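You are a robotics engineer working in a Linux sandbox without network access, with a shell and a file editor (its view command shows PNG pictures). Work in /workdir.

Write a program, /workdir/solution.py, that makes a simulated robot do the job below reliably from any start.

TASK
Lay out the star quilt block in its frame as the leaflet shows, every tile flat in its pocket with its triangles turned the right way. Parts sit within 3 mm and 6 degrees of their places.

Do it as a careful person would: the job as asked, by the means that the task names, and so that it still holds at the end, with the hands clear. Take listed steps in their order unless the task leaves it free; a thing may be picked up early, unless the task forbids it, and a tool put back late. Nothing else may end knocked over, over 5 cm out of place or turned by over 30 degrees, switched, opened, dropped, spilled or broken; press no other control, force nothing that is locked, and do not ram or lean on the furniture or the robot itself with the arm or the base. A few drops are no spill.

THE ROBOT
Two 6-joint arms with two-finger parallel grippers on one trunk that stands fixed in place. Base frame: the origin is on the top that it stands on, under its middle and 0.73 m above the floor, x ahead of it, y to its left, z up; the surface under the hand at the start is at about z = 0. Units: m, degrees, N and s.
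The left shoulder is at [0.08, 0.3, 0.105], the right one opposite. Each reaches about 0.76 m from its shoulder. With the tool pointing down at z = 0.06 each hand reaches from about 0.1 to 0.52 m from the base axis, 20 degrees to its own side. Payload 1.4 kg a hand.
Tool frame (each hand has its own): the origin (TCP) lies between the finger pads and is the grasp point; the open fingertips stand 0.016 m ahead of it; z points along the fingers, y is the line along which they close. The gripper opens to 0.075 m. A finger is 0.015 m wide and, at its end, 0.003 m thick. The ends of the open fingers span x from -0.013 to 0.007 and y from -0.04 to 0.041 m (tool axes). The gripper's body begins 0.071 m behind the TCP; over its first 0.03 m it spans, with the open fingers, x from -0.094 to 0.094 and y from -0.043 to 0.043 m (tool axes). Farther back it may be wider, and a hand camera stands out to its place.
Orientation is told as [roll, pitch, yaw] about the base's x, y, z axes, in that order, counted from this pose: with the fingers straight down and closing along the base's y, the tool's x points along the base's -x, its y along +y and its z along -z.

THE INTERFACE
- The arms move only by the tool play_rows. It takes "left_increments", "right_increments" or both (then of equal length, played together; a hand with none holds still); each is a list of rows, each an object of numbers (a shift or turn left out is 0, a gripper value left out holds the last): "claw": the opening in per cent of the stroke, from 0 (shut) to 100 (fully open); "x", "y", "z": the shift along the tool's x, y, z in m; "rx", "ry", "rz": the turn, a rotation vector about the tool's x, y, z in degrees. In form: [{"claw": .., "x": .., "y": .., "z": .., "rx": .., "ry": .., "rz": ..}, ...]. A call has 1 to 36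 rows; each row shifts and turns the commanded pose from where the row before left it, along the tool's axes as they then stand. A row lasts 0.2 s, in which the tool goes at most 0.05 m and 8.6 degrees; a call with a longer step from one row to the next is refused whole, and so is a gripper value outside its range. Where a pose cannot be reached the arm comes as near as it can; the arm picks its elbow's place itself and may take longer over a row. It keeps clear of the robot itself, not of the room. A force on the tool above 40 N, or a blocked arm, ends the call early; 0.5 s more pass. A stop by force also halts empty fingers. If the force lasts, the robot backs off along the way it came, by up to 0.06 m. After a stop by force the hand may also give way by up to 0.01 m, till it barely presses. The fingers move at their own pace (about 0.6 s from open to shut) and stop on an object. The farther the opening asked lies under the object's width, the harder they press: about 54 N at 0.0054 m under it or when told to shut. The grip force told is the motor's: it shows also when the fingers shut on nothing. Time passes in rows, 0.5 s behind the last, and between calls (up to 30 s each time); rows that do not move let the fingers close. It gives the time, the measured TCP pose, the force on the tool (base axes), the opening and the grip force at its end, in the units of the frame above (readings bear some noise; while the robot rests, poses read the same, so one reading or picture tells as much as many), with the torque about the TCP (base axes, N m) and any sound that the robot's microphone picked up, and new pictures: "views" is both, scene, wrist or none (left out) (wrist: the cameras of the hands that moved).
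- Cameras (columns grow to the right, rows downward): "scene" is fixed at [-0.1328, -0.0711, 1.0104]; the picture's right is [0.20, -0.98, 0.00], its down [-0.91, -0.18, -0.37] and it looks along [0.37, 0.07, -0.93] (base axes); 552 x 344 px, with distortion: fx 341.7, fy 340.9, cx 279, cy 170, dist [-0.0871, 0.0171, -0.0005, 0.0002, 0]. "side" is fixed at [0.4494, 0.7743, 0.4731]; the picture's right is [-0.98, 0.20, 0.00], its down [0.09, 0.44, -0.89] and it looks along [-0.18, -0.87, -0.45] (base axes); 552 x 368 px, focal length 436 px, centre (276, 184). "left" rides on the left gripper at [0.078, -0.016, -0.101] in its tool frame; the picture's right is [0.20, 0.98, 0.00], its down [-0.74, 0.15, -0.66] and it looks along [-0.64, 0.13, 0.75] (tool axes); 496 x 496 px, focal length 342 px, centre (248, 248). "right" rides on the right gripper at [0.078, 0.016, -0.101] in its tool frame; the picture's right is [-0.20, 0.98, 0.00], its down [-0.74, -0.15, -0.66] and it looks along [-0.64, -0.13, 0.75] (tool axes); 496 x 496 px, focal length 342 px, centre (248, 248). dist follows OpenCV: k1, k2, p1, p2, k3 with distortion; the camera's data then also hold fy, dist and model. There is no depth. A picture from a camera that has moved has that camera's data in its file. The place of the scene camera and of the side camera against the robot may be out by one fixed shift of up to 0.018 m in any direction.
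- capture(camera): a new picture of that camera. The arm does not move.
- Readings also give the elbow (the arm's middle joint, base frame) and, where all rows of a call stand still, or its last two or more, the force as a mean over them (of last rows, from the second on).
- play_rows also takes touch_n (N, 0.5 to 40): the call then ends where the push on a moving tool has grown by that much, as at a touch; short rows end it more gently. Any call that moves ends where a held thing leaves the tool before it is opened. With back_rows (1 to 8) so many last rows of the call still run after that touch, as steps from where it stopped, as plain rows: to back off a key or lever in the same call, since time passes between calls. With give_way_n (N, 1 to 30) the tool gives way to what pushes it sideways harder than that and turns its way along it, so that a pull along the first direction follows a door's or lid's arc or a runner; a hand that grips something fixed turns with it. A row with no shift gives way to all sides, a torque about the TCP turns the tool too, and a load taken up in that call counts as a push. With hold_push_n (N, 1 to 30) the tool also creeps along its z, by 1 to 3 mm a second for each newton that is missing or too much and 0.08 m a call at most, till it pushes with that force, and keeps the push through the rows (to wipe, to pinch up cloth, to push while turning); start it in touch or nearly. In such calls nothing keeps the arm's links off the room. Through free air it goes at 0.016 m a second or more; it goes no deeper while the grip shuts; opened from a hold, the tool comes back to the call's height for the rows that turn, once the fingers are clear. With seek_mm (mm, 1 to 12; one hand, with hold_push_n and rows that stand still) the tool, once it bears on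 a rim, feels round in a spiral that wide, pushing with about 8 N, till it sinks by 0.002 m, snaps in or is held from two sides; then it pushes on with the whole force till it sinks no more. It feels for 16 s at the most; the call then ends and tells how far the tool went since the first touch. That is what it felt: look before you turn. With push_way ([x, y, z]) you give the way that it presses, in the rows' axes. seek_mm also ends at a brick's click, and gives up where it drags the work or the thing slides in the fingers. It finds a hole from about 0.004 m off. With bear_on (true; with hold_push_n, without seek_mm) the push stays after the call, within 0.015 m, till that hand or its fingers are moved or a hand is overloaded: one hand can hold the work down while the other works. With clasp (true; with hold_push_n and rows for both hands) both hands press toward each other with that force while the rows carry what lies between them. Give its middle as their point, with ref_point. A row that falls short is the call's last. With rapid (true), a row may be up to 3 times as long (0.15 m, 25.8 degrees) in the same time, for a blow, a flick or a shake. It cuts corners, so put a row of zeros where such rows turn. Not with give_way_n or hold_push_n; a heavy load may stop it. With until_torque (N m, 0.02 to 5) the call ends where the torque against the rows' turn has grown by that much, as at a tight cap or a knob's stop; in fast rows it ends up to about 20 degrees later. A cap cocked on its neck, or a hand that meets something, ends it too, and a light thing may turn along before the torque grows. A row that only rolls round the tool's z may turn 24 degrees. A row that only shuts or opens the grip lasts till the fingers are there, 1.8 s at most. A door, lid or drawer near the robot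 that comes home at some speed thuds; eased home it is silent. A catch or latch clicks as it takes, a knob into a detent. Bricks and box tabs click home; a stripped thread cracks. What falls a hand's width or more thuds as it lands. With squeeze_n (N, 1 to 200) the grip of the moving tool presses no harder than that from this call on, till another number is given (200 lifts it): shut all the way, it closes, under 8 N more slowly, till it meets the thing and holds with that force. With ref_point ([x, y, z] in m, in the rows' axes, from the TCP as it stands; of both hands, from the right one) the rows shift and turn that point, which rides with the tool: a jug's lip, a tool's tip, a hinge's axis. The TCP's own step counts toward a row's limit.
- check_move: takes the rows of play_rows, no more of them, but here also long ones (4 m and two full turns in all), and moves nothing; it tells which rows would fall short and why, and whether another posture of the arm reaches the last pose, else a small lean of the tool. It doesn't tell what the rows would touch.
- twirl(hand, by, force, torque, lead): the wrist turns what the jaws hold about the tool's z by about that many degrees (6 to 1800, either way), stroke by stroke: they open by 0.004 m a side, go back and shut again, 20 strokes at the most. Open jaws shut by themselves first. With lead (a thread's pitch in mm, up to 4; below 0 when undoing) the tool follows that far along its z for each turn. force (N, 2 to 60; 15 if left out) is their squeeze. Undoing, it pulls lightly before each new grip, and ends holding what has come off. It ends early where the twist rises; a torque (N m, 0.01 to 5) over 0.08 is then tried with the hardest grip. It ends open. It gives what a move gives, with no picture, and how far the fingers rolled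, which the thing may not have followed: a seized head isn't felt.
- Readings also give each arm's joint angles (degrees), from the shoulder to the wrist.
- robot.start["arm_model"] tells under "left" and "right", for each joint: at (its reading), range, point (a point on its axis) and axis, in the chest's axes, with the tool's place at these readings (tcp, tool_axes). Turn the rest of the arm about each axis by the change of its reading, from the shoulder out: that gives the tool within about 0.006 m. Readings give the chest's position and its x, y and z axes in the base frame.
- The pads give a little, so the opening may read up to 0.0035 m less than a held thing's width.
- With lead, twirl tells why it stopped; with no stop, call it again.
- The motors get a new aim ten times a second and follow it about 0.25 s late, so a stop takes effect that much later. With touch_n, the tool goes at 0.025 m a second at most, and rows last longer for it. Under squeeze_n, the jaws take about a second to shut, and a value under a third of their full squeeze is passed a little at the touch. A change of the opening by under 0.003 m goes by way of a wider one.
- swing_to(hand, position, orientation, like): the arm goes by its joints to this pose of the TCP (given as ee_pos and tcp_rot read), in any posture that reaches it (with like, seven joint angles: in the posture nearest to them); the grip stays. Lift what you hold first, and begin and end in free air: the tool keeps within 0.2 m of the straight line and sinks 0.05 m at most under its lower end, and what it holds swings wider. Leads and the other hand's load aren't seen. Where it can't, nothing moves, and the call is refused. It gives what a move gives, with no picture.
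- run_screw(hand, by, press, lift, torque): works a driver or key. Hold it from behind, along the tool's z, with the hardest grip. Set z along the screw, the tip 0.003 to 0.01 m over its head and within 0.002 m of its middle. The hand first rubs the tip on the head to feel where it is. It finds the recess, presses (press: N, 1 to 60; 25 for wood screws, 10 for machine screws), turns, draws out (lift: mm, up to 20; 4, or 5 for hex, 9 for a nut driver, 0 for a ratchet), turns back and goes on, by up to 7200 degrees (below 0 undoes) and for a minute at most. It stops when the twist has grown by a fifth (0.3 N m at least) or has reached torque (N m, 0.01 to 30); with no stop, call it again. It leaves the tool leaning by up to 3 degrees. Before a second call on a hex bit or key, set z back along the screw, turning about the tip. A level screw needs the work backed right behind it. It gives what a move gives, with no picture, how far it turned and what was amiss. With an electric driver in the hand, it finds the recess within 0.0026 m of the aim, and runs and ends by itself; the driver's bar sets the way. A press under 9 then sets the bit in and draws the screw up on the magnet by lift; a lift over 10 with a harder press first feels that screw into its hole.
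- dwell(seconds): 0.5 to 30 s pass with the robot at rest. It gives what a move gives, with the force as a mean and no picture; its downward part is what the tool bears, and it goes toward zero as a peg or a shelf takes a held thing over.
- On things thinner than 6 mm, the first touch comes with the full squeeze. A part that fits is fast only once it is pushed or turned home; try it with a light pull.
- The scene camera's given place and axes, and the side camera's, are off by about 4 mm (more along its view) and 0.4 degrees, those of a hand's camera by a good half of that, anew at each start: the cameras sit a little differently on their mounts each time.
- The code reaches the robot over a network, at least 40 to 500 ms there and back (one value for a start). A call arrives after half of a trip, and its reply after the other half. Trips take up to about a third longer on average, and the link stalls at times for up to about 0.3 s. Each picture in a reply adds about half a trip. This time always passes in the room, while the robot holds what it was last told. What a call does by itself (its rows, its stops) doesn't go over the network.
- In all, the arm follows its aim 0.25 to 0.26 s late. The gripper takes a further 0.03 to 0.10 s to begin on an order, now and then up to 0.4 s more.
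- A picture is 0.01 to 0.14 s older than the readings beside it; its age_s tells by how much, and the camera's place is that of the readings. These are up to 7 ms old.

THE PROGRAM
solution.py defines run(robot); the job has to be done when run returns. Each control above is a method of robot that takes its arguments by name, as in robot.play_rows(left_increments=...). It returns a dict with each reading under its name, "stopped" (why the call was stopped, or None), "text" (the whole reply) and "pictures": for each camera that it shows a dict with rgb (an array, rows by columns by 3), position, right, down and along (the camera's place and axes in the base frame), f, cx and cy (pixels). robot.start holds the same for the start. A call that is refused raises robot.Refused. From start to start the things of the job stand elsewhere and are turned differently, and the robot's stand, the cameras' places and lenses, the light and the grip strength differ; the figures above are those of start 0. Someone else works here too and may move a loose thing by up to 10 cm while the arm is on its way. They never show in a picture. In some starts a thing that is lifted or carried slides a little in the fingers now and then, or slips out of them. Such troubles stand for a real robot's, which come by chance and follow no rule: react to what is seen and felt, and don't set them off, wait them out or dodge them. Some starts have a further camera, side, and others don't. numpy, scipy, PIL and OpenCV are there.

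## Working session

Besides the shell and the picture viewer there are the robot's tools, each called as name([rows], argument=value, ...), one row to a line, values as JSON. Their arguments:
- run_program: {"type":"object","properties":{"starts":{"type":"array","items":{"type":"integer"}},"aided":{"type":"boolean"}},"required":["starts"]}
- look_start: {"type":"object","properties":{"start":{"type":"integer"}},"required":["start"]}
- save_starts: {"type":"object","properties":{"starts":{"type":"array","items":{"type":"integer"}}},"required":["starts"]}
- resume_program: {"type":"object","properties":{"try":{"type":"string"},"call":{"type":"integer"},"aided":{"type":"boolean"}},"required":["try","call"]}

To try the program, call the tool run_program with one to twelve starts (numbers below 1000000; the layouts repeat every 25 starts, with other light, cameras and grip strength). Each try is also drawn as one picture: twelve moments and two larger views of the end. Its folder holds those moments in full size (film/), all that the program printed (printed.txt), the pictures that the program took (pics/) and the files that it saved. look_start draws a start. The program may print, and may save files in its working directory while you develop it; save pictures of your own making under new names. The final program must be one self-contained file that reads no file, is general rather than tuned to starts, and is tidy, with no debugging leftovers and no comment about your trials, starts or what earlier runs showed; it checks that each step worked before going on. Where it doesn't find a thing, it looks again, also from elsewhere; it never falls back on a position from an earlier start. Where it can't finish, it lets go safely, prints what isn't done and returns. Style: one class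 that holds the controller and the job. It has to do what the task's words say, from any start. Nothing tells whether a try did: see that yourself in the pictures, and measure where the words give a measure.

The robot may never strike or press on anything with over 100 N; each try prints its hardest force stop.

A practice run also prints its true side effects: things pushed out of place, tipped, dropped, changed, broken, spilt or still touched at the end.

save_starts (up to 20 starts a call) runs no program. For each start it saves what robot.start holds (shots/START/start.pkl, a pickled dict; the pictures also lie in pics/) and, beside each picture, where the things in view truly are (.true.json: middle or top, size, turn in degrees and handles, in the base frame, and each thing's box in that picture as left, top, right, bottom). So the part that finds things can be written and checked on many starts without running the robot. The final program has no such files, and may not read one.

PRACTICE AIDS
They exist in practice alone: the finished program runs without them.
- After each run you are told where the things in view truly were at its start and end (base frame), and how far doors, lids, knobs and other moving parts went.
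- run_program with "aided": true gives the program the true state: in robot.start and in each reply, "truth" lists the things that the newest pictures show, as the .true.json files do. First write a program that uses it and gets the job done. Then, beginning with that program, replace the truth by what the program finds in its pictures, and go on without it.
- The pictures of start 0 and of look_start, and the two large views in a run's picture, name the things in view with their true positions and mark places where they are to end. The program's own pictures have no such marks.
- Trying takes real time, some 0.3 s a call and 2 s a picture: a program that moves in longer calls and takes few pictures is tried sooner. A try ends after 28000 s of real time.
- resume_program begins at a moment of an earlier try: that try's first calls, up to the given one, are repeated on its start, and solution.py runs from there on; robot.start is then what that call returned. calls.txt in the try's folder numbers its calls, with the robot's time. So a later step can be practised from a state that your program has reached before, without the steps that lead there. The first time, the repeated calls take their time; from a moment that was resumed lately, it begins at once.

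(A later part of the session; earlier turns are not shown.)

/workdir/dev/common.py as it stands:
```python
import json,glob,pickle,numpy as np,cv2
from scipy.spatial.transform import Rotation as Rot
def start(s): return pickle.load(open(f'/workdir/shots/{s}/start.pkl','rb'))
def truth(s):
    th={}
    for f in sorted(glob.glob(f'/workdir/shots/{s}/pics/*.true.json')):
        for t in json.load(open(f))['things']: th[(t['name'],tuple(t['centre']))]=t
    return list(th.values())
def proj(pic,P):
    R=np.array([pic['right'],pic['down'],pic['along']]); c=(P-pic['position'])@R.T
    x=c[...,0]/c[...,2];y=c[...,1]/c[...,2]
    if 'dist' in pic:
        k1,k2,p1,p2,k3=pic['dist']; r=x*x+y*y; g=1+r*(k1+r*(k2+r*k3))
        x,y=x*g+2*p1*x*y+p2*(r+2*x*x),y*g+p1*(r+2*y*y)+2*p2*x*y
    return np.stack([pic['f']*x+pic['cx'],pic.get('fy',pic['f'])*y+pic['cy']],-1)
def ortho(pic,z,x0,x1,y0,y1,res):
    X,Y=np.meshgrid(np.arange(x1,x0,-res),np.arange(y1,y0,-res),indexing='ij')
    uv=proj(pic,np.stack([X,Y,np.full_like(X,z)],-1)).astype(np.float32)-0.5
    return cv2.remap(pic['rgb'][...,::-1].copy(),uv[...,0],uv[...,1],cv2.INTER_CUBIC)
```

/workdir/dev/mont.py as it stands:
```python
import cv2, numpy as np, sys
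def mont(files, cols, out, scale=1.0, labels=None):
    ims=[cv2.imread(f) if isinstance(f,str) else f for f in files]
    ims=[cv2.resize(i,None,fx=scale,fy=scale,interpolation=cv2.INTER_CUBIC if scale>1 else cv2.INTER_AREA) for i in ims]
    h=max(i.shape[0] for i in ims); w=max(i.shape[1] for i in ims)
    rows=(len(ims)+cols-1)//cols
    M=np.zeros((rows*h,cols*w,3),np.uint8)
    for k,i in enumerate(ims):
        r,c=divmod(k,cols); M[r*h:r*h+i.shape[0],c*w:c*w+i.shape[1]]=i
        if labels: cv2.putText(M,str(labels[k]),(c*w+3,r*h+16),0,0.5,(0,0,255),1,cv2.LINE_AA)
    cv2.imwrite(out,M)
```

run_program(starts=[0,2,3,15,1,23], aided=true)

```text
start 0: the program ran to its end; ended at 84 s after 42 calls; force stops 0; side effects: none; picture: runs/005_start0/film.png
truly, at the start (base frame, m): blue pinwheel tile middle [0.146, -0.163, 0.016], turned -140.0 degrees; blue pinwheel tile middle [0.302, -0.242, 0.021], turned -180.0 degrees; blue pinwheel tile middle [0.291, -0.377, 0.01], turned -32.0 degrees; blue pinwheel tile middle [0.364, 0.166, 0.021], turned 164.0 degrees; gold point tile middle [0.222, 0.242, 0.021], turned 0.0 degrees; gold point tile middle [0.382, -0.242, 0.021], turned 4.0 degrees; gold point tile middle [0.234, 0.152, 0.021], turned -99.0 degrees; gold point tile middle [0.302, -0.168, 0.021], turned 2.0 degrees; gold point tile middle [0.148, -0.294, 0.016], turned 125.0 degrees; gold point tile middle [0.222, -0.242, 0.021], turned -176.0 degrees; gold point tile middle [0.346, 0.326, 0.021], turned -77.0 degrees; gold point tile middle [0.297, 0.15, 0.021], turned -90.0 degrees; green square tile middle [0.477, 0.246, 0.01], turned 3.0 degrees; green square tile middle [0.382, -0.168, 0.021], turned 177.0 degrees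; green square tile middle [0.302, 0.242, 0.021], turned -178.0 degrees; green square tile middle [0.222, 0.316, 0.021], turned -177.0 degrees
truly, at the end (base frame, m): blue pinwheel tile middle [0.146, -0.163, 0.016], turned -140.0 degrees; blue pinwheel tile middle [0.302, -0.242, 0.021], turned -180.0 degrees; blue pinwheel tile middle [0.291, -0.377, 0.01], turned -32.0 degrees; blue pinwheel tile middle [0.364, 0.166, 0.021], turned 164.0 degrees; gold point tile middle [0.222, 0.242, 0.021], turned 0.0 degrees; gold point tile middle [0.382, -0.242, 0.021], turned 4.0 degrees; gold point tile middle [0.234, 0.152, 0.021], turned -99.0 degrees; gold point tile middle [0.302, -0.168, 0.021], turned 2.0 degrees; gold point tile middle [0.148, -0.294, 0.016], turned 125.0 degrees; gold point tile middle [0.222, -0.242, 0.021], turned -176.0 degrees; gold point tile middle [0.346, 0.326, 0.021], turned -77.0 degrees; gold point tile middle [0.297, 0.15, 0.021], turned -90.0 degrees; green square tile middle [0.477, 0.246, 0.01], turned 3.0 degrees; green square tile middle [0.382, -0.168, 0.021], turned 177.0 degrees; green square tile middle [0.302, 0.242, 0.021], turned -178.0 degrees; green square tile middle [0.222, 0.316, 0.021], turned -177.0 degrees
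.1  0.1  1.6] rot [-0.1 -0.   0.1] F [-1.0, 0.5, 0.6] q [57.4, 16.1, 0.0, 89.5, 60.7, 90.8, -26.6] w 0.075 
27  t55.6 cmd [342.9  50.8 116.5] err [-1.3 -0.5  1.1] rot [ 0.  -0.3 -0.3] F [-3.2, 2.3, -2.2] q [37.3, 29.3, 0.0, 69.1, 79.5, 90.0, 40.1] w 0.075 
28  t60.0 cmd [225.2 -94.8  76.3] err [ 0.7 -0.4  2.4] rot [-0.  -0.2  0.3] F [1.2, 0.6, -0.4] q [72.1, 29.5, 0.0, 77.9, 59.7, 91.3, -48.4] w 0.075 
29  t61.8 cmd [308.2  10.6 112.9] err [-2.6  0.4 -3.6] rot [0.3 0.4 0.2] F [-3.5, 4.2, -3.5] q [56.1, 22.9, 0.0, 80.5, 72.9, 90.4, -72.0] w 0.075 
30 small t62.9 cmd [312.2  10.6 112.9] err [-2.6  0.9 -0.9] rot [-0.1  0.1  0.2] F [-1.5, 1.8, -0.6] q [55.6, 22.9, 0.0, 79.9, 73.0, 90.4, -72.5] w 0.075 
31 small t63.9 cmd [308.2  14.6 112.9] err [-0.1 -1.4 -1.4] rot [0.1 0.2 0.2] F [1.4, -3.3, 0.0] q [55.6, 22.6, 0.0, 80.5, 73.0, 90.4, -72.5] w 0.075 
32 small t65.0 cmd [308.2  10.6 104.9] err [-0.5 -0.1  2. ] rot [-0.2  0.1 -0.1] F [3.3, -5.3, 1.6] q [55.9, 22.6, 0.0, 81.5, 71.6, 90.3, -72.5] w 0.075 
33  t66.4 cmd [311.  -72.7  77.7] err [0.6 2.6 2.6] rot [-0.2 -0.1  0.5] F [-4.6, 9.0, -3.4] q [61.2, 43.8, 0.0, 54.3, 80.9, 90.0, -73.8] w 0.075 
34  t68.1 cmd [341.3  33.8  86.9] err [ 0.9 -0.5 -2.3] rot [0.2 0.3 0.1] F [4.9, -6.6, 1.0] q [50.1, 21.6, 0.0, 88.2, 65.0, 90.5, -84.4] w 0.075 
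35  t69.8 cmd [322.8 -58.  108.9] err [3.  2.1 1.9] rot [-0.3 -0.1  0.3] F [3.9, -7.2, 2.8] q [59.1, 36.8, 0.0, 59.2, 79.8, 90.4, -85.4] w 0.075 
36 small t70.8 cmd [326.8 -58.  108.9] err [-0.4  1.3  2.1] rot [-0.2 -0.2 -0.1] F [-2.0, 3.0, -1.8] q [59.0, 36.9, 0.0, 59.0, 79.9, 90.4, -85.7] w 0.075 
37 small t71.9 cmd [322.8 -54.  108.9] err [ 0.1  0.9 -3.3] rot [ 0.4  0.3 -0.2] F [1.8, -4.7, 1.2] q [59.2, 36.4, 0.0, 61.0, 79.2, 90.4, -85.7] w 0.075 
38 small t72.9 cmd [322.8 -58.  100.9] err [1.4 1.5 3.6] rot [-0.1 -0.1 -0.2] F [-3.1, 6.2, -1.4] q [59.3, 36.5, 0.0, 61.1, 78.3, 90.4, -85.6] w 0.075 
39  t76.7 cmd [350.8 -61.3 103.8] err [-0.7 -0.9 -1.7] rot [-0.1  0.5 -0.4] F [-4.3, 5.2, -2.9] q [50.7, 44.0, 0.0, 48.1, 74.3, 89.4, 4.4] w 0.075 
40  t78.8 cmd [264.1 -86.8 108.1] err [ 1.1  0.9 -1.7] rot [ 0.4  0.1 -0.2] F [1.0, 0.8, -0.9] q [57.1, 30.9, 0.0, 69.7, 66.3, 88.9, 52.0] w 0.075 
41  t82.0 cmd [280. 250. 120.] err [-1.2 -3.1  1.7] rot [-0.2  0.1 -0.2] F [3.0, -2.6, 0.4] q [11.3, -0.8, 0.0, 106.2, 74.7, 89.8, 11.1] w 0.075 
42  t84.1 cmd [200. 420. 120.] err [0.2 0.1 0.2] rot [ 0.1 -0.  -0.3] F [0.8, -1.7, -0.5] q [-40.4, -9.6, 0.0, 114.4, 75.0, 90.1, -0.6] w 0.075

start 2: the program ran to its end; ended at 70 s after 42 calls; force stops 0; side effects: none; picture: runs/005_start2/film.png
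truly, at the start (base frame, m): blue pinwheel tile middle [0.222, -0.268, 0.021], turned -5.0 degrees; blue pinwheel tile middle [0.301, -0.365, 0.021], turned 4.0 degrees; blue pinwheel tile middle [0.246, -0.514, 0.01], turned 168.0 degrees; blue pinwheel tile middle [0.382, 0.068, 0.021], turned -91.0 degrees; gold point tile middle [0.222, 0.142, 0.021], turned 0.0 degrees; gold point tile middle [0.39, -0.416, 0.021], turned -98.0 degrees; gold point tile middle [0.141, 0.051, 0.01], turned 3.0 degrees; gold point tile middle [0.302, -0.268, 0.021], turned 2.0 degrees; gold point tile middle [0.181, -0.506, 0.01], turned -173.0 degrees; gold point tile middle [0.184, -0.413, 0.021], turned -155.0 degrees; gold point tile middle [0.316, 0.207, 0.021], turned -27.0 degrees; gold point tile middle [0.302, 0.068, 0.021], turned -89.0 degrees; green square tile middle [0.382, 0.142, 0.021], turned -91.0 degrees; green square tile middle [0.382, -0.268, 0.021], turned 177.0 degrees; green square tile middle [0.302, 0.142, 0.021], turned -178.0 degrees; green square tile middle [0.222, 0.216, 0.021], turned -177.0 degrees
truly, at the end (base frame, m): blue pinwheel tile middle [0.222, -0.268, 0.021], turned -5.0 degrees; blue pinwheel tile middle [0.301, -0.365, 0.021], turned 4.0 degrees; blue pinwheel tile middle [0.246, -0.514, 0.01], turned 168.0 degrees; blue pinwheel tile middle [0.382, 0.068, 0.021], turned -91.0 degrees; gold point tile middle [0.222, 0.142, 0.021], turned 0.0 degrees; gold point tile middle [0.39, -0.416, 0.021], turned -98.0 degrees; gold point tile middle [0.141, 0.051, 0.01], turned 3.0 degrees; gold point tile middle [0.302, -0.268, 0.021], turned 2.0 degrees; gold point tile middle [0.181, -0.506, 0.01], turned -173.0 degrees; gold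 point tile middle [0.184, -0.413, 0.021], turned -155.0 degrees; gold point tile middle [0.316, 0.207, 0.021], turned -27.0 degrees; gold point tile middle [0.302, 0.068, 0.021], turned -89.0 degrees; green square tile middle [0.382, 0.142, 0.021], turned -91.0 degrees; green square tile middle [0.382, -0.268, 0.021], turned 177.0 degrees; green square tile middle [0.302, 0.142, 0.021], turned -178.0 degrees; green square tile middle [0.222, 0.216, 0.021], turned -177.0 degrees
-0.2 -0.2] F [1.4, -2.0, 2.6] q [64.3, 37.3, 0.0, 58.7, 70.4, 90.8, -27.5] w 0.0749 
27  t47.1 cmd [259.3 -38.6  92.5] err [ 0.3  0.2 -2.8] rot [ 0.5 -0.  -0.4] F [4.5, -4.6, 1.5] q [53.0, 20.0, 0.0, 89.5, 59.8, 89.0, 69.5] w 0.0749 
28  t48.4 cmd [299.8 -79.1  99.7] err [-0.7 -0.9 -0. ] rot [-0.1 -0.1 -0.4] F [-3.6, 4.3, -1.9] q [51.7, 27.5, 0.0, 77.6, 61.0, 88.6, 83.2] w 0.0749 
29  t49.6 cmd [372.4 -83.6 114.5] err [-0.8 -1.4  3.1] rot [-0.2 -0.3 -0. ] F [-6.2, 6.1, -3.1] q [45.9, 45.4, 0.0, 43.8, 76.9, 88.9, 67.5] w 0.0749 
30 small t50.5 cmd [376.4 -83.6 114.5] err [ 0.1 -0.9  2. ] rot [-0.  -0.3  0.1] F [-2.0, 2.9, -1.6] q [45.5, 46.8, 0.0, 41.4, 78.0, 88.9, 67.3] w 0.0749 
31 small t51.2 cmd [372.4 -79.6 114.5] err [-0.6 -0.3 -5.3] rot [0.7 0.5 0. ] F [1.8, -2.5, 1.4] q [45.5, 45.3, 0.0, 45.6, 76.4, 88.9, 67.3] w 0.0749 
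32 small t52.0 cmd [372.4 -83.6 106.5] err [ 0.1  1.6 -2.1] rot [0.6 0.3 0. ] F [3.1, -4.0, 1.1] q [45.6, 45.2, 0.0, 46.9, 74.9, 88.9, 67.3] w 0.0749 
33  t53.7 cmd [342.  -28.3 109. ] err [-0.4 -0.8 -2.3] rot [ 0.5  0.4 -0.1] F [3.4, -2.6, 0.3] q [45.6, 33.1, 0.0, 65.6, 69.1, 89.2, 37.8] w 0.0749 
34  t56.5 cmd [273.6 -65.8  95.3] err [ 0.9 -0.8  2. ] rot [-0.7 -0.1  0.2] F [4.3, -6.1, 2.3] q [61.9, 38.9, 0.0, 58.0, 76.3, 90.0, -22.3] w 0.0749 
35  t57.7 cmd [ 286.2 -136.5  103. ] err [ 1.3 -0.7  2.8] rot [-0.5 -0.   0.1] F [3.5, -5.2, 2.1] q [63.7, 55.6, 0.0, 26.1, 83.3, 90.1, -13.5] w 0.0749 
36 small t58.5 cmd [ 290.2 -136.5  103. ] err [-0.5 -0.4  1.3] rot [-0.2  0.1  0.2] F [-0.6, 0.5, 0.0] q [63.5, 57.1, 0.0, 23.5, 84.6, 90.1, -13.6] w 0.0749 
37 small t59.3 cmd [ 286.2 -132.5  103. ] err [-0.7  0.  -5.9] rot [0.7 0.5 0. ] F [5.9, -11.4, 3.2] q [63.7, 53.7, 0.0, 31.7, 80.9, 90.1, -13.5] w 0.0749 
38 small t60.1 cmd [ 286.2 -136.5   95. ] err [ 0.3  1.6 -1. ] rot [0.4 0.3 0.1] F [3.3, -5.4, 2.5] q [63.7, 53.6, 0.0, 32.6, 79.6, 90.1, -13.4] w 0.0749 
39  t61.7 cmd [301.9 -54.3  84.4] err [-1.  -0.6 -1.7] rot [0.4 0.7 0.2] F [3.9, -10.4, 1.8] q [60.5, 30.5, 0.0, 75.4, 62.0, 90.8, -48.0] w 0.0749 
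40  t63.4 cmd [288.5 -76.7  85.5] err [2.  0.5 1.2] rot [-0.1 -0.2  0.6] F [2.3, -7.9, 2.3] q [64.4, 32.8, 0.0, 71.3, 68.0, 90.9, -77.4] w 0.0749 
41  t68.2 cmd [280. 250. 120.] err [ 1.4  0.1 -1.3] rot [ 0.4 -0.4 -0.1] F [-0.2, -0.5, -0.4] q [10.9, -0.7, 0.0, 106.7, 73.7, 90.4, 10.8] w 0.0749 
42  t70.2 cmd [200. 420. 120.] err [-2.  -0.5 -0.8] rot [0.4 0.2 0.6] F [2.5, 1.2, 0.2] q [-40.5, -10.0, 0.0, 115.0, 74.9, 90.4, 0.1] w 0.0749

start 3: the program ran to its end; ended at 80 s after 42 calls; force stops 0; side effects: none; picture: runs/005_start3/film.png
truly, at the start (base frame, m): blue pinwheel tile middle [0.144, -0.09, 0.016], turned 127.0 degrees; blue pinwheel tile middle [0.288, -0.131, 0.021], turned -85.0 degrees; blue pinwheel tile middle [0.302, -0.216, 0.021], turned -2.0 degrees; blue pinwheel tile middle [0.39, 0.278, 0.021], turned 54.0 degrees; gold point tile middle [0.195, 0.337, 0.021], turned -144.0 degrees; gold point tile middle [0.372, -0.181, 0.021], turned 86.0 degrees; gold point tile middle [0.222, 0.268, 0.021], turned -93.0 degrees; gold point tile middle [0.302, -0.068, 0.021], turned 2.0 degrees; gold point tile middle [0.26, -0.308, 0.01], turned 55.0 degrees; gold point tile middle [0.149, -0.181, 0.016], turned 123.0 degrees; gold point tile middle [0.335, 0.422, 0.021], turned 101.0 degrees; gold point tile middle [0.302, 0.268, 0.021], turned -89.0 degrees; green square tile middle [0.458, 0.36, 0.01], turned -175.0 degrees; green square tile middle [0.382, -0.068, 0.021], turned 177.0 degrees; green square tile middle [0.302, 0.342, 0.021], turned -178.0 degrees; green square tile middle [0.234, 0.431, 0.021], turned 120.0 degrees
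truly, at the end (base frame, m): blue pinwheel tile middle [0.144, -0.09, 0.016], turned 127.0 degrees; blue pinwheel tile middle [0.288, -0.131, 0.021], turned -85.0 degrees; blue pinwheel tile middle [0.302, -0.216, 0.021], turned -2.0 degrees; blue pinwheel tile middle [0.39, 0.278, 0.021], turned 54.0 degrees; gold point tile middle [0.195, 0.337, 0.021], turned -144.0 degrees; gold point tile middle [0.372, -0.181, 0.021], turned 86.0 degrees; gold point tile middle [0.222, 0.268, 0.021], turned -93.0 degrees; gold point tile middle [0.302, -0.068, 0.021], turned 2.0 degrees; gold point tile middle [0.26, -0.308, 0.01], turned 55.0 degrees; gold point tile middle [0.149, -0.181, 0.016], turned 123.0 degrees; gold point tile middle [0.335, 0.422, 0.021], turned 101.0 degrees; gold point tile middle [0.302, 0.268, 0.021], turned -89.0 degrees; green square tile middle [0.458, 0.36, 0.01], turned -175.0 degrees; green square tile middle [0.382, -0.068, 0.021], turned 177.0 degrees; green square tile middle [0.302, 0.342, 0.021], turned -178.0 degrees; green square tile middle [0.234, 0.431, 0.021], turned 120.0 degrees
] rot [-0.3  0.2 -0. ] F [5.1, -1.2, 2.9] q [23.2, 11.2, 0.0, 97.4, 58.0, 87.9, 65.5] w 0.075 
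27  t55.0 cmd [295.6 109.3 110.9] err [ 0.6 -0.5 -0.4] rot [-0.1  0.1  0.4] F [1.7, -1.3, 1.9] q [44.6, 7.4, 0.0, 99.5, 65.8, 90.6, -39.1] w 0.075 
28  t56.4 cmd [317.9   3.1 101.7] err [0.2 1.5 0.6] rot [ 0.2  0.  -0.2] F [-5.6, 6.6, -3.1] q [50.4, 25.1, 0.0, 78.2, 64.7, 90.3, -12.8] w 0.075 
29  t58.7 cmd [319.9  10.8  93.9] err [-1.3 -0.6 -1.5] rot [ 0.4  0.2 -0.2] F [-0.6, -0.6, -0.6] q [44.3, 21.5, 0.0, 86.0, 59.2, 89.2, 33.7] w 0.075 
30 small t59.6 cmd [323.9  10.8  93.9] err [-1.1  0.3  0.1] rot [ 0.3 -0.1  0.1] F [-3.6, 1.9, -2.3] q [43.8, 21.6, 0.0, 85.6, 59.3, 89.2, 33.5] w 0.075 
31 small t60.4 cmd [319.9  14.8  93.9] err [-0.5 -0.1 -1.9] rot [0.4 0.1 0.1] F [5.5, -5.7, 1.2] q [43.8, 20.7, 0.0, 87.1, 58.9, 89.2, 33.5] w 0.075 
32 small t61.2 cmd [319.9  10.8  85.9] err [-0.   0.4  2.6] rot [-0.  -0.3  0. ] F [0.0, -0.3, 1.0] q [44.1, 20.8, 0.0, 87.8, 57.4, 89.3, 33.7] w 0.075 
33  t63.8 cmd [354.6 114.9 103.3] err [-1.7 -2.9 -0.9] rot [-0.2  0.2  0.4] F [5.0, -6.2, 2.1] q [37.5, 15.9, 0.0, 91.1, 64.3, 90.6, -39.3] w 0.075 
34  t67.3 cmd [342.  171.7 109. ] err [-1.5 -0.7 -0.4] rot [ 0.2  0.1 -0.2] F [5.0, -2.8, 0.7] q [19.3, 3.9, 0.0, 104.1, 59.4, 88.9, 36.3] w 0.075 
35  t70.3 cmd [273.6 134.2  95.3] err [-0.6 -2.3  0.5] rot [-0.1  0.   0.3] F [-2.2, 3.2, -1.6] q [41.7, 3.4, 0.0, 107.1, 63.3, 90.4, -20.5] w 0.075 
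36 small t71.1 cmd [277.6 134.2  95.3] err [-1.7 -1.3  0.6] rot [-0.   0.1  0.1] F [-4.5, 3.1, -3.2] q [41.2, 3.7, 0.0, 106.7, 63.4, 90.2, -21.2] w 0.075 
37 small t71.9 cmd [273.6 138.2  95.3] err [-0.3 -3.1  0.2] rot [-0.   0.2  0.1] F [1.5, -1.5, 1.2] q [41.3, 3.1, 0.0, 107.5, 63.4, 90.3, -21.2] w 0.075 
38 small t72.8 cmd [273.6 134.2  87.3] err [-0.9 -0.8  3. ] rot [-0.1  0.   0.1] F [1.0, -0.1, 0.5] q [41.6, 3.2, 0.0, 108.6, 62.0, 90.3, -20.9] w 0.075 
39  t74.0 cmd [286.2  63.5 103. ] err [-2.5  1.7 -0.1] rot [ 0.1  0.3 -0.3] F [-3.7, 5.2, -2.9] q [48.3, 7.6, 0.0, 100.9, 57.2, 90.3, -12.9] w 0.075 
40  t75.2 cmd [330.4  39.7  94.2] err [-1.1 -1.7  1.8] rot [-0.2 -0.1  0.1] F [-5.2, 4.7, -2.6] q [47.8, 20.0, 0.0, 87.0, 60.8, 90.7, -29.0] w 0.075 
41  t78.2 cmd [280. 250. 120.] err [ 1.3 -0.1 -1.4] rot [ 0.6 -0.4 -0.3] F [3.2, -1.3, 2.1] q [11.2, -0.7, 0.0, 106.6, 73.8, 90.7, 10.9] w 0.075 
42  t80.2 cmd [200. 420. 120.] err [-4.3 -1.6  0.4] rot [0.2 0.4 0.2] F [-1.9, -3.1, -2.1] q [-40.6, -10.4, 0.0, 115.1, 75.4, 90.4, -0.3] w 0.075

start 15: the program ran to its end; ended at 94 s after 42 calls; force stops 0; side effects: none; picture: runs/005_start15/film.png
truly, at the start (base frame, m): blue pinwheel tile middle [0.156, -0.223, 0.017], turned -31.0 degrees; blue pinwheel tile middle [0.323, -0.285, 0.021], turned 92.0 degrees; blue pinwheel tile middle [0.34, -0.425, 0.01], turned 102.0 degrees; blue pinwheel tile middle [0.382, 0.118, 0.021], turned -91.0 degrees; gold point tile middle [0.222, 0.192, 0.021], turned 0.0 degrees; gold point tile middle [0.417, -0.301, 0.021], turned 179.0 degrees; gold point tile middle [0.222, 0.118, 0.021], turned -93.0 degrees; gold point tile middle [0.302, -0.218, 0.021], turned 2.0 degrees; gold point tile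 middle [0.15, -0.418, 0.01], turned -71.0 degrees; gold point tile middle [0.223, -0.333, 0.021], turned -132.0 degrees; gold point tile middle [0.278, 0.278, 0.021], turned 157.0 degrees; gold point tile middle [0.302, 0.118, 0.021], turned -89.0 degrees; green square tile middle [0.411, 0.215, 0.021], turned 146.0 degrees; green square tile middle [0.382, -0.218, 0.021], turned 177.0 degrees; green square tile middle [0.324, 0.201, 0.021], turned -155.0 degrees; green square tile middle [0.146, 0.252, 0.01], turned 11.0 degrees
truly, at the end (base frame, m): blue pinwheel tile middle [0.156, -0.223, 0.017], turned -31.0 degrees; blue pinwheel tile middle [0.323, -0.285, 0.021], turned 92.0 degrees; blue pinwheel tile middle [0.34, -0.425, 0.01], turned 102.0 degrees; blue pinwheel tile middle [0.382, 0.118, 0.021], turned -91.0 degrees; gold point tile middle [0.222, 0.192, 0.021], turned 0.0 degrees; gold point tile middle [0.417, -0.301, 0.021], turned 179.0 degrees; gold point tile middle [0.222, 0.118, 0.021], turned -93.0 degrees; gold point tile middle [0.302, -0.218, 0.021], turned 2.0 degrees; gold point tile middle [0.15, -0.418, 0.01], turned -71.0 degrees; gold point tile middle [0.223, -0.333, 0.021], turned -132.0 degrees; gold point tile middle [0.278, 0.278, 0.021], turned 157.0 degrees; gold point tile middle [0.302, 0.118, 0.021], turned -89.0 degrees; green square tile middle [0.411, 0.215, 0.021], turned 146.0 degrees; green square tile middle [0.382, -0.218, 0.021], turned 177.0 degrees; green square tile middle [0.324, 0.201, 0.021], turned -155.0 degrees; green square tile middle [0.146, 0.252, 0.01], turned 11.0 degrees
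0.6  0.4] rot [ 0.3  0.1 -0. ] F [0.1, -0.6, 1.4] q [61.3, 25.9, 0.0, 76.2, 64.5, 90.8, -26.9] w 0.075 
27  t62.0 cmd [ 225.2 -144.8   76.3] err [ 0.6 -0.7  1.2] rot [-0.2  0.   0.4] F [-1.8, 5.9, -1.5] q [73.9, 41.9, 0.0, 58.2, 66.8, 90.9, -48.7] w 0.075 
28  t64.1 cmd [308.2 -39.4 112.9] err [-1.1 -3.6 -3.6] rot [ 0.3  0.4 -0.1] F [-3.6, 7.1, -4.3] q [60.0, 33.9, 0.0, 64.1, 78.4, 90.2, -72.8] w 0.075 
29  t65.8 cmd [341.3 -16.2  86.9] err [-0.7  0.9 -2.2] rot [0.6 0.6 0. ] F [-1.9, 0.6, 0.0] q [54.5, 29.9, 0.0, 76.0, 69.3, 90.5, -85.0] w 0.075 
30 small t67.1 cmd [345.3 -16.2  86.9] err [-1.4  0.4  0.5] rot [0.1 0.1 0. ] F [-1.6, 0.9, -0.3] q [54.2, 29.9, 0.0, 75.6, 69.2, 90.5, -85.2] w 0.075 
31 small t68.4 cmd [341.3 -12.2  86.9] err [ 0.3 -0.9 -2.2] rot [0.5 0.4 0. ] F [1.0, -3.1, 1.1] q [54.2, 29.4, 0.0, 76.8, 68.9, 90.5, -85.3] w 0.075 
32 small t69.8 cmd [341.3 -16.2  78.9] err [ 1.1 -0.   3.8] rot [-0.  -0.  -0.1] F [0.0, -1.0, 1.3] q [54.4, 29.5, 0.0, 77.2, 67.7, 90.5, -85.2] w 0.075 
33  t72.5 cmd [295.6 -40.7 110.9] err [1.3 0.3 1.4] rot [-0.2  0.1 -0. ] F [5.2, -6.3, 2.8] q [59.3, 33.2, 0.0, 64.0, 75.3, 90.3, -41.1] w 0.075 
34  t74.0 cmd [354.6 -35.1 103.3] err [-1.8 -0.2 -0.1] rot [-0.4 -0.  -0.3] F [-6.4, 7.2, -3.3] q [52.8, 39.9, 0.0, 55.1, 75.8, 90.4, -41.2] w 0.075 
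35  t77.7 cmd [342.   21.7 109. ] err [-0.9 -0.3 -4.2] rot [ 0.3  0.2 -0.1] F [3.9, -4.2, 2.6] q [40.5, 23.3, 0.0, 80.7, 63.4, 89.1, 37.4] w 0.075 
36 small t79.1 cmd [346.   21.7 109. ] err [-1.1  0.2 -1.5] rot [-0.  -0.1  0.1] F [-2.5, 1.6, -1.1] q [40.1, 23.4, 0.0, 80.0, 63.6, 89.1, 37.2] w 0.075 
37 small t80.4 cmd [342.   25.7 109. ] err [-0.3 -0.8 -3.8] rot [0.4 0.2 0.2] F [2.4, -3.2, 1.2] q [40.0, 22.9, 0.0, 81.1, 63.5, 89.1, 37.2] w 0.075 
38 small t81.8 cmd [342.   21.7 101. ] err [0.7 0.9 1. ] rot [ 0.1 -0.   0. ] F [0.4, 0.4, 0.5] q [40.2, 23.0, 0.0, 81.8, 62.3, 89.1, 37.3] w 0.075 
39  t85.5 cmd [273.6 -15.8  95.3] err [-0.1 -0.8  1. ] rot [-0.2  0.3  0.4] F [3.6, -6.1, 2.3] q [58.5, 28.1, 0.0, 75.3, 70.4, 90.0, -21.8] w 0.075 
40  t87.3 cmd [286.2 -86.5 103. ] err [1.1 0.8 0.6] rot [ 0.1  0.2 -0.2] F [-4.5, 7.6, -3.4] q [60.9, 37.0, 0.0, 59.8, 68.8, 90.2, -13.6] w 0.075 
41  t90.8 cmd [280. 250. 120.] err [-0.8  1.8  0.2] rot [ 0.2  0.1 -0. ] F [-3.8, -1.2, -0.7] q [10.5, -0.9, 0.0, 106.5, 74.5, 90.2, 10.4] w 0.075 
42  t93.2 cmd [200. 420. 120.] err [-1.5 -1.   0.4] rot [ 0.2  0.3 -0.1] F [-2.7, -3.8, -3.7] q [-40.3, -9.9, 0.0, 114.6, 75.3, 90.3, -0.4] w 0.075

start 1: the program ran to its end; ended at 64 s after 42 calls; force stops 0; side effects: none; picture: runs/005_start1/film.png
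truly, at the start (base frame, m): blue pinwheel tile middle [0.179, -0.36, 0.021], turned -175.0 degrees; blue pinwheel tile middle [0.259, -0.449, 0.021], turned -112.0 degrees; blue pinwheel tile middle [0.354, -0.534, 0.021], turned -146.0 degrees; blue pinwheel tile middle [0.381, 0.012, 0.021], turned -66.0 degrees; gold point tile middle [0.126, 0.048, 0.01], turned 132.0 degrees; gold point tile middle [0.382, -0.442, 0.021], turned 4.0 degrees; gold point tile middle [0.222, -0.032, 0.021], turned -93.0 degrees; gold point tile middle [0.302, -0.368, 0.021], turned 2.0 degrees; gold point tile middle [0.159, -0.566, 0.016], turned 93.0 degrees; gold point tile middle [0.16, -0.441, 0.018], turned -18.0 degrees; gold point tile middle [0.255, 0.139, 0.021], turned -41.0 degrees; gold point tile middle [0.302, -0.032, 0.021], turned -89.0 degrees; green square tile middle [0.392, 0.089, 0.021], turned -24.0 degrees; green square tile middle [0.382, -0.368, 0.021], turned 177.0 degrees; green square tile middle [0.302, 0.042, 0.021], turned -178.0 degrees; green square tile middle [0.163, 0.126, 0.019], turned 63.0 degrees
truly, at the end (base frame, m): blue pinwheel tile middle [0.179, -0.36, 0.021], turned -175.0 degrees; blue pinwheel tile middle [0.259, -0.449, 0.021], turned -112.0 degrees; blue pinwheel tile middle [0.354, -0.534, 0.021], turned -146.0 degrees; blue pinwheel tile middle [0.381, 0.012, 0.021], turned -66.0 degrees; gold point tile middle [0.126, 0.048, 0.01], turned 132.0 degrees; gold point tile middle [0.382, -0.442, 0.021], turned 4.0 degrees; gold point tile middle [0.222, -0.032, 0.021], turned -93.0 degrees; gold point tile middle [0.302, -0.368, 0.021], turned 2.0 degrees; gold point tile middle [0.159, -0.566, 0.016], turned 93.0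 degrees; gold point tile middle [0.16, -0.441, 0.018], turned -18.0 degrees; gold point tile middle [0.255, 0.139, 0.021], turned -41.0 degrees; gold point tile middle [0.302, -0.032, 0.021], turned -89.0 degrees; green square tile middle [0.392, 0.089, 0.021], turned -24.0 degrees; green square tile middle [0.382, -0.368, 0.021], turned 177.0 degrees; green square tile middle [0.302, 0.042, 0.021], turned -178.0 degrees; green square tile middle [0.163, 0.126, 0.019], turned 63.0 degrees
0.1] F [2.0, -2.6, 1.8] q [60.1, 42.0, 0.0, 56.6, 70.3, 88.8, 70.8] w 0.075 
27  t43.0 cmd [ 299.8 -179.1   99.7] err [-0.2 -0.5  2.8] rot [-0.3 -0.2 -0.4] F [-2.2, 4.3, -1.8] q [58.4, 59.0, 0.0, 22.7, 84.2, 88.8, 84.2] w 0.075 
28  t45.0 cmd [ 277.2 -140.7   95.1] err [ 1.3  0.5 -4.7] rot [0.5 0.4 0.5] F [-2.6, 3.9, -1.4] q [59.0, 44.7, 0.0, 50.9, 70.2, 88.8, 55.2] w 0.075 
29  t46.2 cmd [ 276.8 -130.8   94.3] err [-2.7 -2.2  1. ] rot [-0.4 -0.1 -0.4] F [-4.8, 9.7, -3.5] q [58.7, 47.0, 0.0, 45.4, 77.9, 89.1, 63.1] w 0.075 
30 small t47.0 cmd [ 280.8 -130.8   94.3] err [-0.9 -1.2  1.3] rot [-0.3 -0.1  0.1] F [-2.3, 4.2, -1.9] q [58.1, 47.9, 0.0, 43.8, 78.7, 89.1, 63.0] w 0.075 
31 small t47.9 cmd [ 276.8 -126.8   94.3] err [-0.8  0.1 -5.2] rot [0.7 0.5 0. ] F [4.4, -7.9, 1.4] q [58.1, 46.7, 0.0, 47.3, 77.5, 89.1, 63.0] w 0.075 
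32 small t48.7 cmd [ 276.8 -130.8   86.3] err [-0.5  0.5  0.9] rot [ 0.1  0.1 -0. ] F [0.4, -1.1, 0.3] q [58.3, 46.8, 0.0, 47.6, 76.5, 89.1, 63.1] w 0.075 
33  t50.4 cmd [ 252.  -175.5  115.8] err [2.1 0.4 0. ] rot [-0.2 -0.1  0.2] F [4.2, -10.4, 4.1] q [62.6, 48.6, 0.0, 38.9, 81.6, 89.0, 97.8] w 0.075 
34  t52.1 cmd [ 287.1 -105.    89.4] err [ 1.1  0.8 -2.3] rot [0.3 0.3 0.2] F [5.8, -9.5, 2.5] q [54.8, 33.9, 0.0, 70.2, 66.7, 89.0, 95.7] w 0.075 
35  t53.4 cmd [ 261.3 -117.8   77. ] err [1.4 0.9 3. ] rot [-0.2  0.   0.5] F [4.5, -6.1, 3.1] q [58.3, 35.7, 0.0, 68.6, 67.2, 89.1, 89.2] w 0.075 
36 small t54.3 cmd [ 265.3 -117.8   77. ] err [ 0.6 -0.   1.8] rot [-0.2  0.   0.4] F [-0.6, 2.3, -1.1] q [58.0, 36.4, 0.0, 67.8, 67.3, 89.0, 88.8] w 0.075 
37 small t55.1 cmd [ 261.3 -113.8   77. ] err [ 1.6  1.5 -4.4] rot [0.6 0.5 0.5] F [-1.5, 2.7, -1.7] q [58.0, 35.8, 0.0, 70.1, 66.6, 89.0, 88.8] w 0.075 
38 small t55.9 cmd [ 261.3 -117.8   69. ] err [1.5 0.7 3.4] rot [-0.2  0.   0.3] F [-0.5, 1.1, 0.7] q [58.3, 35.8, 0.0, 70.1, 65.5, 89.0, 89.0] w 0.075 
39  t57.4 cmd [ 320.2 -105.3   90.5] err [ 0.7 -0.4  2.6] rot [-0.4  0.1  0.3] F [-6.2, 7.3, -3.9] q [51.8, 47.0, 0.0, 45.9, 80.3, 89.1, 78.4] w 0.075 
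40  t58.6 cmd [ 316.1 -129.   102.2] err [0.7 2.8 1.7] rot [0.4 0.1 0.3] F [-4.0, 5.7, -2.0] q [54.1, 48.5, 0.0, 41.0, 77.7, 89.0, 63.1] w 0.075 
41  t61.9 cmd [280. 250. 120.] err [ 0.7 -1.  -1.3] rot [-0.2 -0.1 -0. ] F [-4.0, -1.5, -2.9] q [10.8, -0.6, 0.0, 106.6, 73.9, 89.8, 10.8] w 0.075 
42  t63.9 cmd [200. 420. 120.] err [-0.9 -0.5 -1. ] rot [ 0.3 -0.   0. ] F [-1.0, -2.0, -1.1] q [-40.5, -9.9, 0.0, 115.0, 74.8, 90.2, -0.5] w 0.075

start 23: the program ran to its end; ended at 79 s after 42 calls; force stops 0; side effects: none; picture: runs/005_start23/film.png
truly, at the start (base frame, m): blue pinwheel tile middle [0.205, -0.156, 0.021], turned -31.0 degrees; blue pinwheel tile middle [0.302, -0.242, 0.021], turned -180.0 degrees; blue pinwheel tile middle [0.266, -0.411, 0.01], turned 102.0 degrees; blue pinwheel tile middle [0.365, 0.178, 0.021], turned -18.0 degrees; gold point tile middle [0.189, 0.258, 0.021], turned 90.0 degrees; gold point tile middle [0.359, -0.235, 0.021], turned -91.0 degrees; gold point tile middle [0.146, 0.152, 0.01], turned -79.0 degrees; gold point tile middle [0.302, -0.168, 0.021], turned 2.0 degrees; gold point tile middle [0.181, -0.356, 0.018], turned -36.0 degrees; gold point tile middle [0.142, -0.247, 0.01], turned 88.0 degrees; gold point tile middle [0.302, 0.316, 0.021], turned 4.0 degrees; gold point tile middle [0.302, 0.168, 0.021], turned -89.0 degrees; green square tile middle [0.382, 0.242, 0.021], turned -91.0 degrees; green square tile middle [0.396, -0.173, 0.021], turned -103.0 degrees; green square tile middle [0.256, 0.241, 0.021], turned -81.0 degrees; green square tile middle [0.222, 0.316, 0.021], turned -177.0 degrees
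truly, at the end (base frame, m): blue pinwheel tile middle [0.205, -0.156, 0.021], turned -31.0 degrees; blue pinwheel tile middle [0.302, -0.242, 0.021], turned -180.0 degrees; blue pinwheel tile middle [0.266, -0.411, 0.01], turned 102.0 degrees; blue pinwheel tile middle [0.365, 0.178, 0.021], turned -18.0 degrees; gold point tile middle [0.189, 0.258, 0.021], turned 90.0 degrees; gold point tile middle [0.359, -0.235, 0.021], turned -91.0 degrees; gold point tile middle [0.146, 0.152, 0.01], turned -79.0 degrees; gold point tile middle [0.302, -0.168, 0.021], turned 2.0 degrees; gold point tile middle [0.181, -0.356, 0.018], turned -36.0 degrees; gold point tile middle [0.142, -0.247, 0.01], turned 88.0 degrees; gold point tile middle [0.302, 0.316, 0.021], turned 4.0 degrees; gold point tile middle [0.302, 0.168, 0.021], turned -89.0 degrees; green square tile middle [0.382, 0.242, 0.021], turned -91.0 degrees; green square tile middle [0.396, -0.173, 0.021], turned -103.0 degrees; green square tile middle [0.256, 0.241, 0.021], turned -81.0 degrees; green square tile middle [0.222, 0.316, 0.021], turned -177.0 degrees
.8] rot [-0.2 -0.  -0.1] F [1.0, -0.5, 1.0] q [57.2, 15.6, 0.0, 90.3, 60.3, 90.7, -26.9] w 0.075 
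27  t52.3 cmd [342.9  50.8 116.5] err [ 0.8 -0.8  0.3] rot [-0.1 -0.4 -0.6] F [4.4, -3.0, 0.7] q [37.1, 29.7, 0.0, 68.7, 79.5, 90.0, 39.6] w 0.075 
28  t56.6 cmd [225.2 -94.8  76.3] err [1.9 1.6 2.9] rot [-0.2 -0.3  0.5] F [2.3, -4.4, 1.8] q [71.9, 29.1, 0.0, 78.5, 59.3, 91.4, -48.3] w 0.075 
29  t58.5 cmd [308.2  10.6 112.9] err [-2.6  0.4 -2.7] rot [ 0.3  0.3 -0.2] F [-5.0, 6.4, -3.4] q [56.1, 22.7, 0.0, 80.5, 72.9, 90.3, -72.3] w 0.075 
30 small t59.5 cmd [312.2  10.6 112.9] err [-1.4 -0.2  0.5] rot [-0.2 -0.1 -0.2] F [-1.9, 1.3, -0.4] q [55.6, 23.0, 0.0, 79.5, 73.1, 90.4, -72.9] w 0.075 
31 small t60.4 cmd [308.2  14.6 112.9] err [-1.6 -0.3 -3.8] rot [ 0.5  0.4 -0.3] F [1.8, -2.6, -1.5] q [55.8, 22.5, 0.0, 81.1, 72.9, 90.4, -72.8] w 0.075 
32 small t61.3 cmd [308.2  10.6 104.9] err [-0.9  0.9  0.7] rot [ 0.1  0.1 -0.2] F [0.4, 1.0, 2.1] q [55.9, 22.6, 0.0, 81.8, 71.6, 90.4, -72.6] w 0.075 
33  t62.6 cmd [311.  -72.7  77.7] err [ 2.5 -1.   2.2] rot [-0.2 -0.3  0.5] F [-4.7, 11.4, -3.4] q [61.3, 45.1, 0.0, 52.0, 81.9, 90.1, -73.8] w 0.075 
34  t64.2 cmd [341.3  33.8  86.9] err [-1.7 -1.  -3.3] rot [ 0.3  0.2 -0.1] F [5.0, -6.2, 0.9] q [50.5, 21.4, 0.0, 88.8, 64.7, 90.7, -84.2] w 0.075 
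35  t65.7 cmd [322.8 -58.  108.9] err [1.  0.4 0.8] rot [-0.3 -0.1  0.2] F [-4.9, 8.6, -4.0] q [59.4, 36.9, 0.0, 59.4, 79.6, 90.3, -85.2] w 0.075 
36 small t66.6 cmd [326.8 -58.  108.9] err [ 0.6 -0.7  0.8] rot [-0.4 -0.2  0.2] F [1.8, -3.0, 0.9] q [59.1, 37.5, 0.0, 58.3, 79.9, 90.3, -85.5] w 0.075 
37 small t67.5 cmd [322.8 -54.  108.9] err [-0.1  0.3 -6. ] rot [0.6 0.4 0.1] F [1.3, -4.1, 0.9] q [59.2, 36.7, 0.0, 61.1, 79.1, 90.4, -85.4] w 0.075 
38 small t68.4 cmd [322.8 -58.  100.9] err [-0.1  1.7 -2.9] rot [0.4 0.3 0. ] F [-1.6, 3.0, -1.5] q [59.4, 36.8, 0.0, 62.0, 77.7, 90.4, -85.3] w 0.075 
39  t72.1 cmd [350.8 -61.3 103.8] err [-1.2 -1.3 -2.9] rot [ 0.2  0.2 -0.5] F [7.7, -10.0, 3.4] q [50.8, 43.9, 0.0, 48.6, 73.9, 89.7, 4.4] w 0.075 
40  t74.0 cmd [264.1 -86.8 108.1] err [ 0.4  1.6 -2.7] rot [ 0.7  0.1 -0.2] F [2.5, -2.9, 2.5] q [57.1, 30.8, 0.0, 69.9, 66.3, 89.1, 52.0] w 0.075 
41  t77.2 cmd [280. 250. 120.] err [ 3.2 -1.  -2.8] rot [-0.1 -0.2 -0.3] F [5.6, -0.5, 0.8] q [10.8, -0.2, 0.0, 106.5, 73.5, 89.9, 10.5] w 0.075 
42  t79.2 cmd [200. 420. 120.] err [ 1.3 -0.2  1.5] rot [ 0.4  0.  -0.3] F [-1.8, -3.7, -2.5] q [-40.0, -9.5, 0.0, 114.1, 75.3, 90.3, -0.3] w 0.075
```

```bash
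cd /workdir
python3 -c "
import sys; sys.path.insert(0,'dev')
from mont import *
ims=[]
for n in ('007','065'):
    a=cv2.imread(f'runs/004_start13/pics/{n}_right.png')[160:496]
    a=(255*(a/255.)**0.55).astype(np.uint8); a=cv2.resize(a,None,fx=2.5,fy=2.5,interpolation=cv2.INTER_CUBIC)
    for u in range(0,496,20):
        cv2.putText(a,str(u),(int(u*2.5)-8,10),0,0.35,(0,0,255))
        for v in range(160,496,20): cv2.circle(a,(int(u*2.5),int((v-160)*2.5)),1,(0,0,255),-1)
    for v in range(180,496,20): cv2.putText(a,str(v),(0,int((v-160)*2.5)+3),0,0.35,(0,0,255))
    ims.append(a)
mont(ims,1,'view/a.png',1)
"
```

```text
(no output)
```

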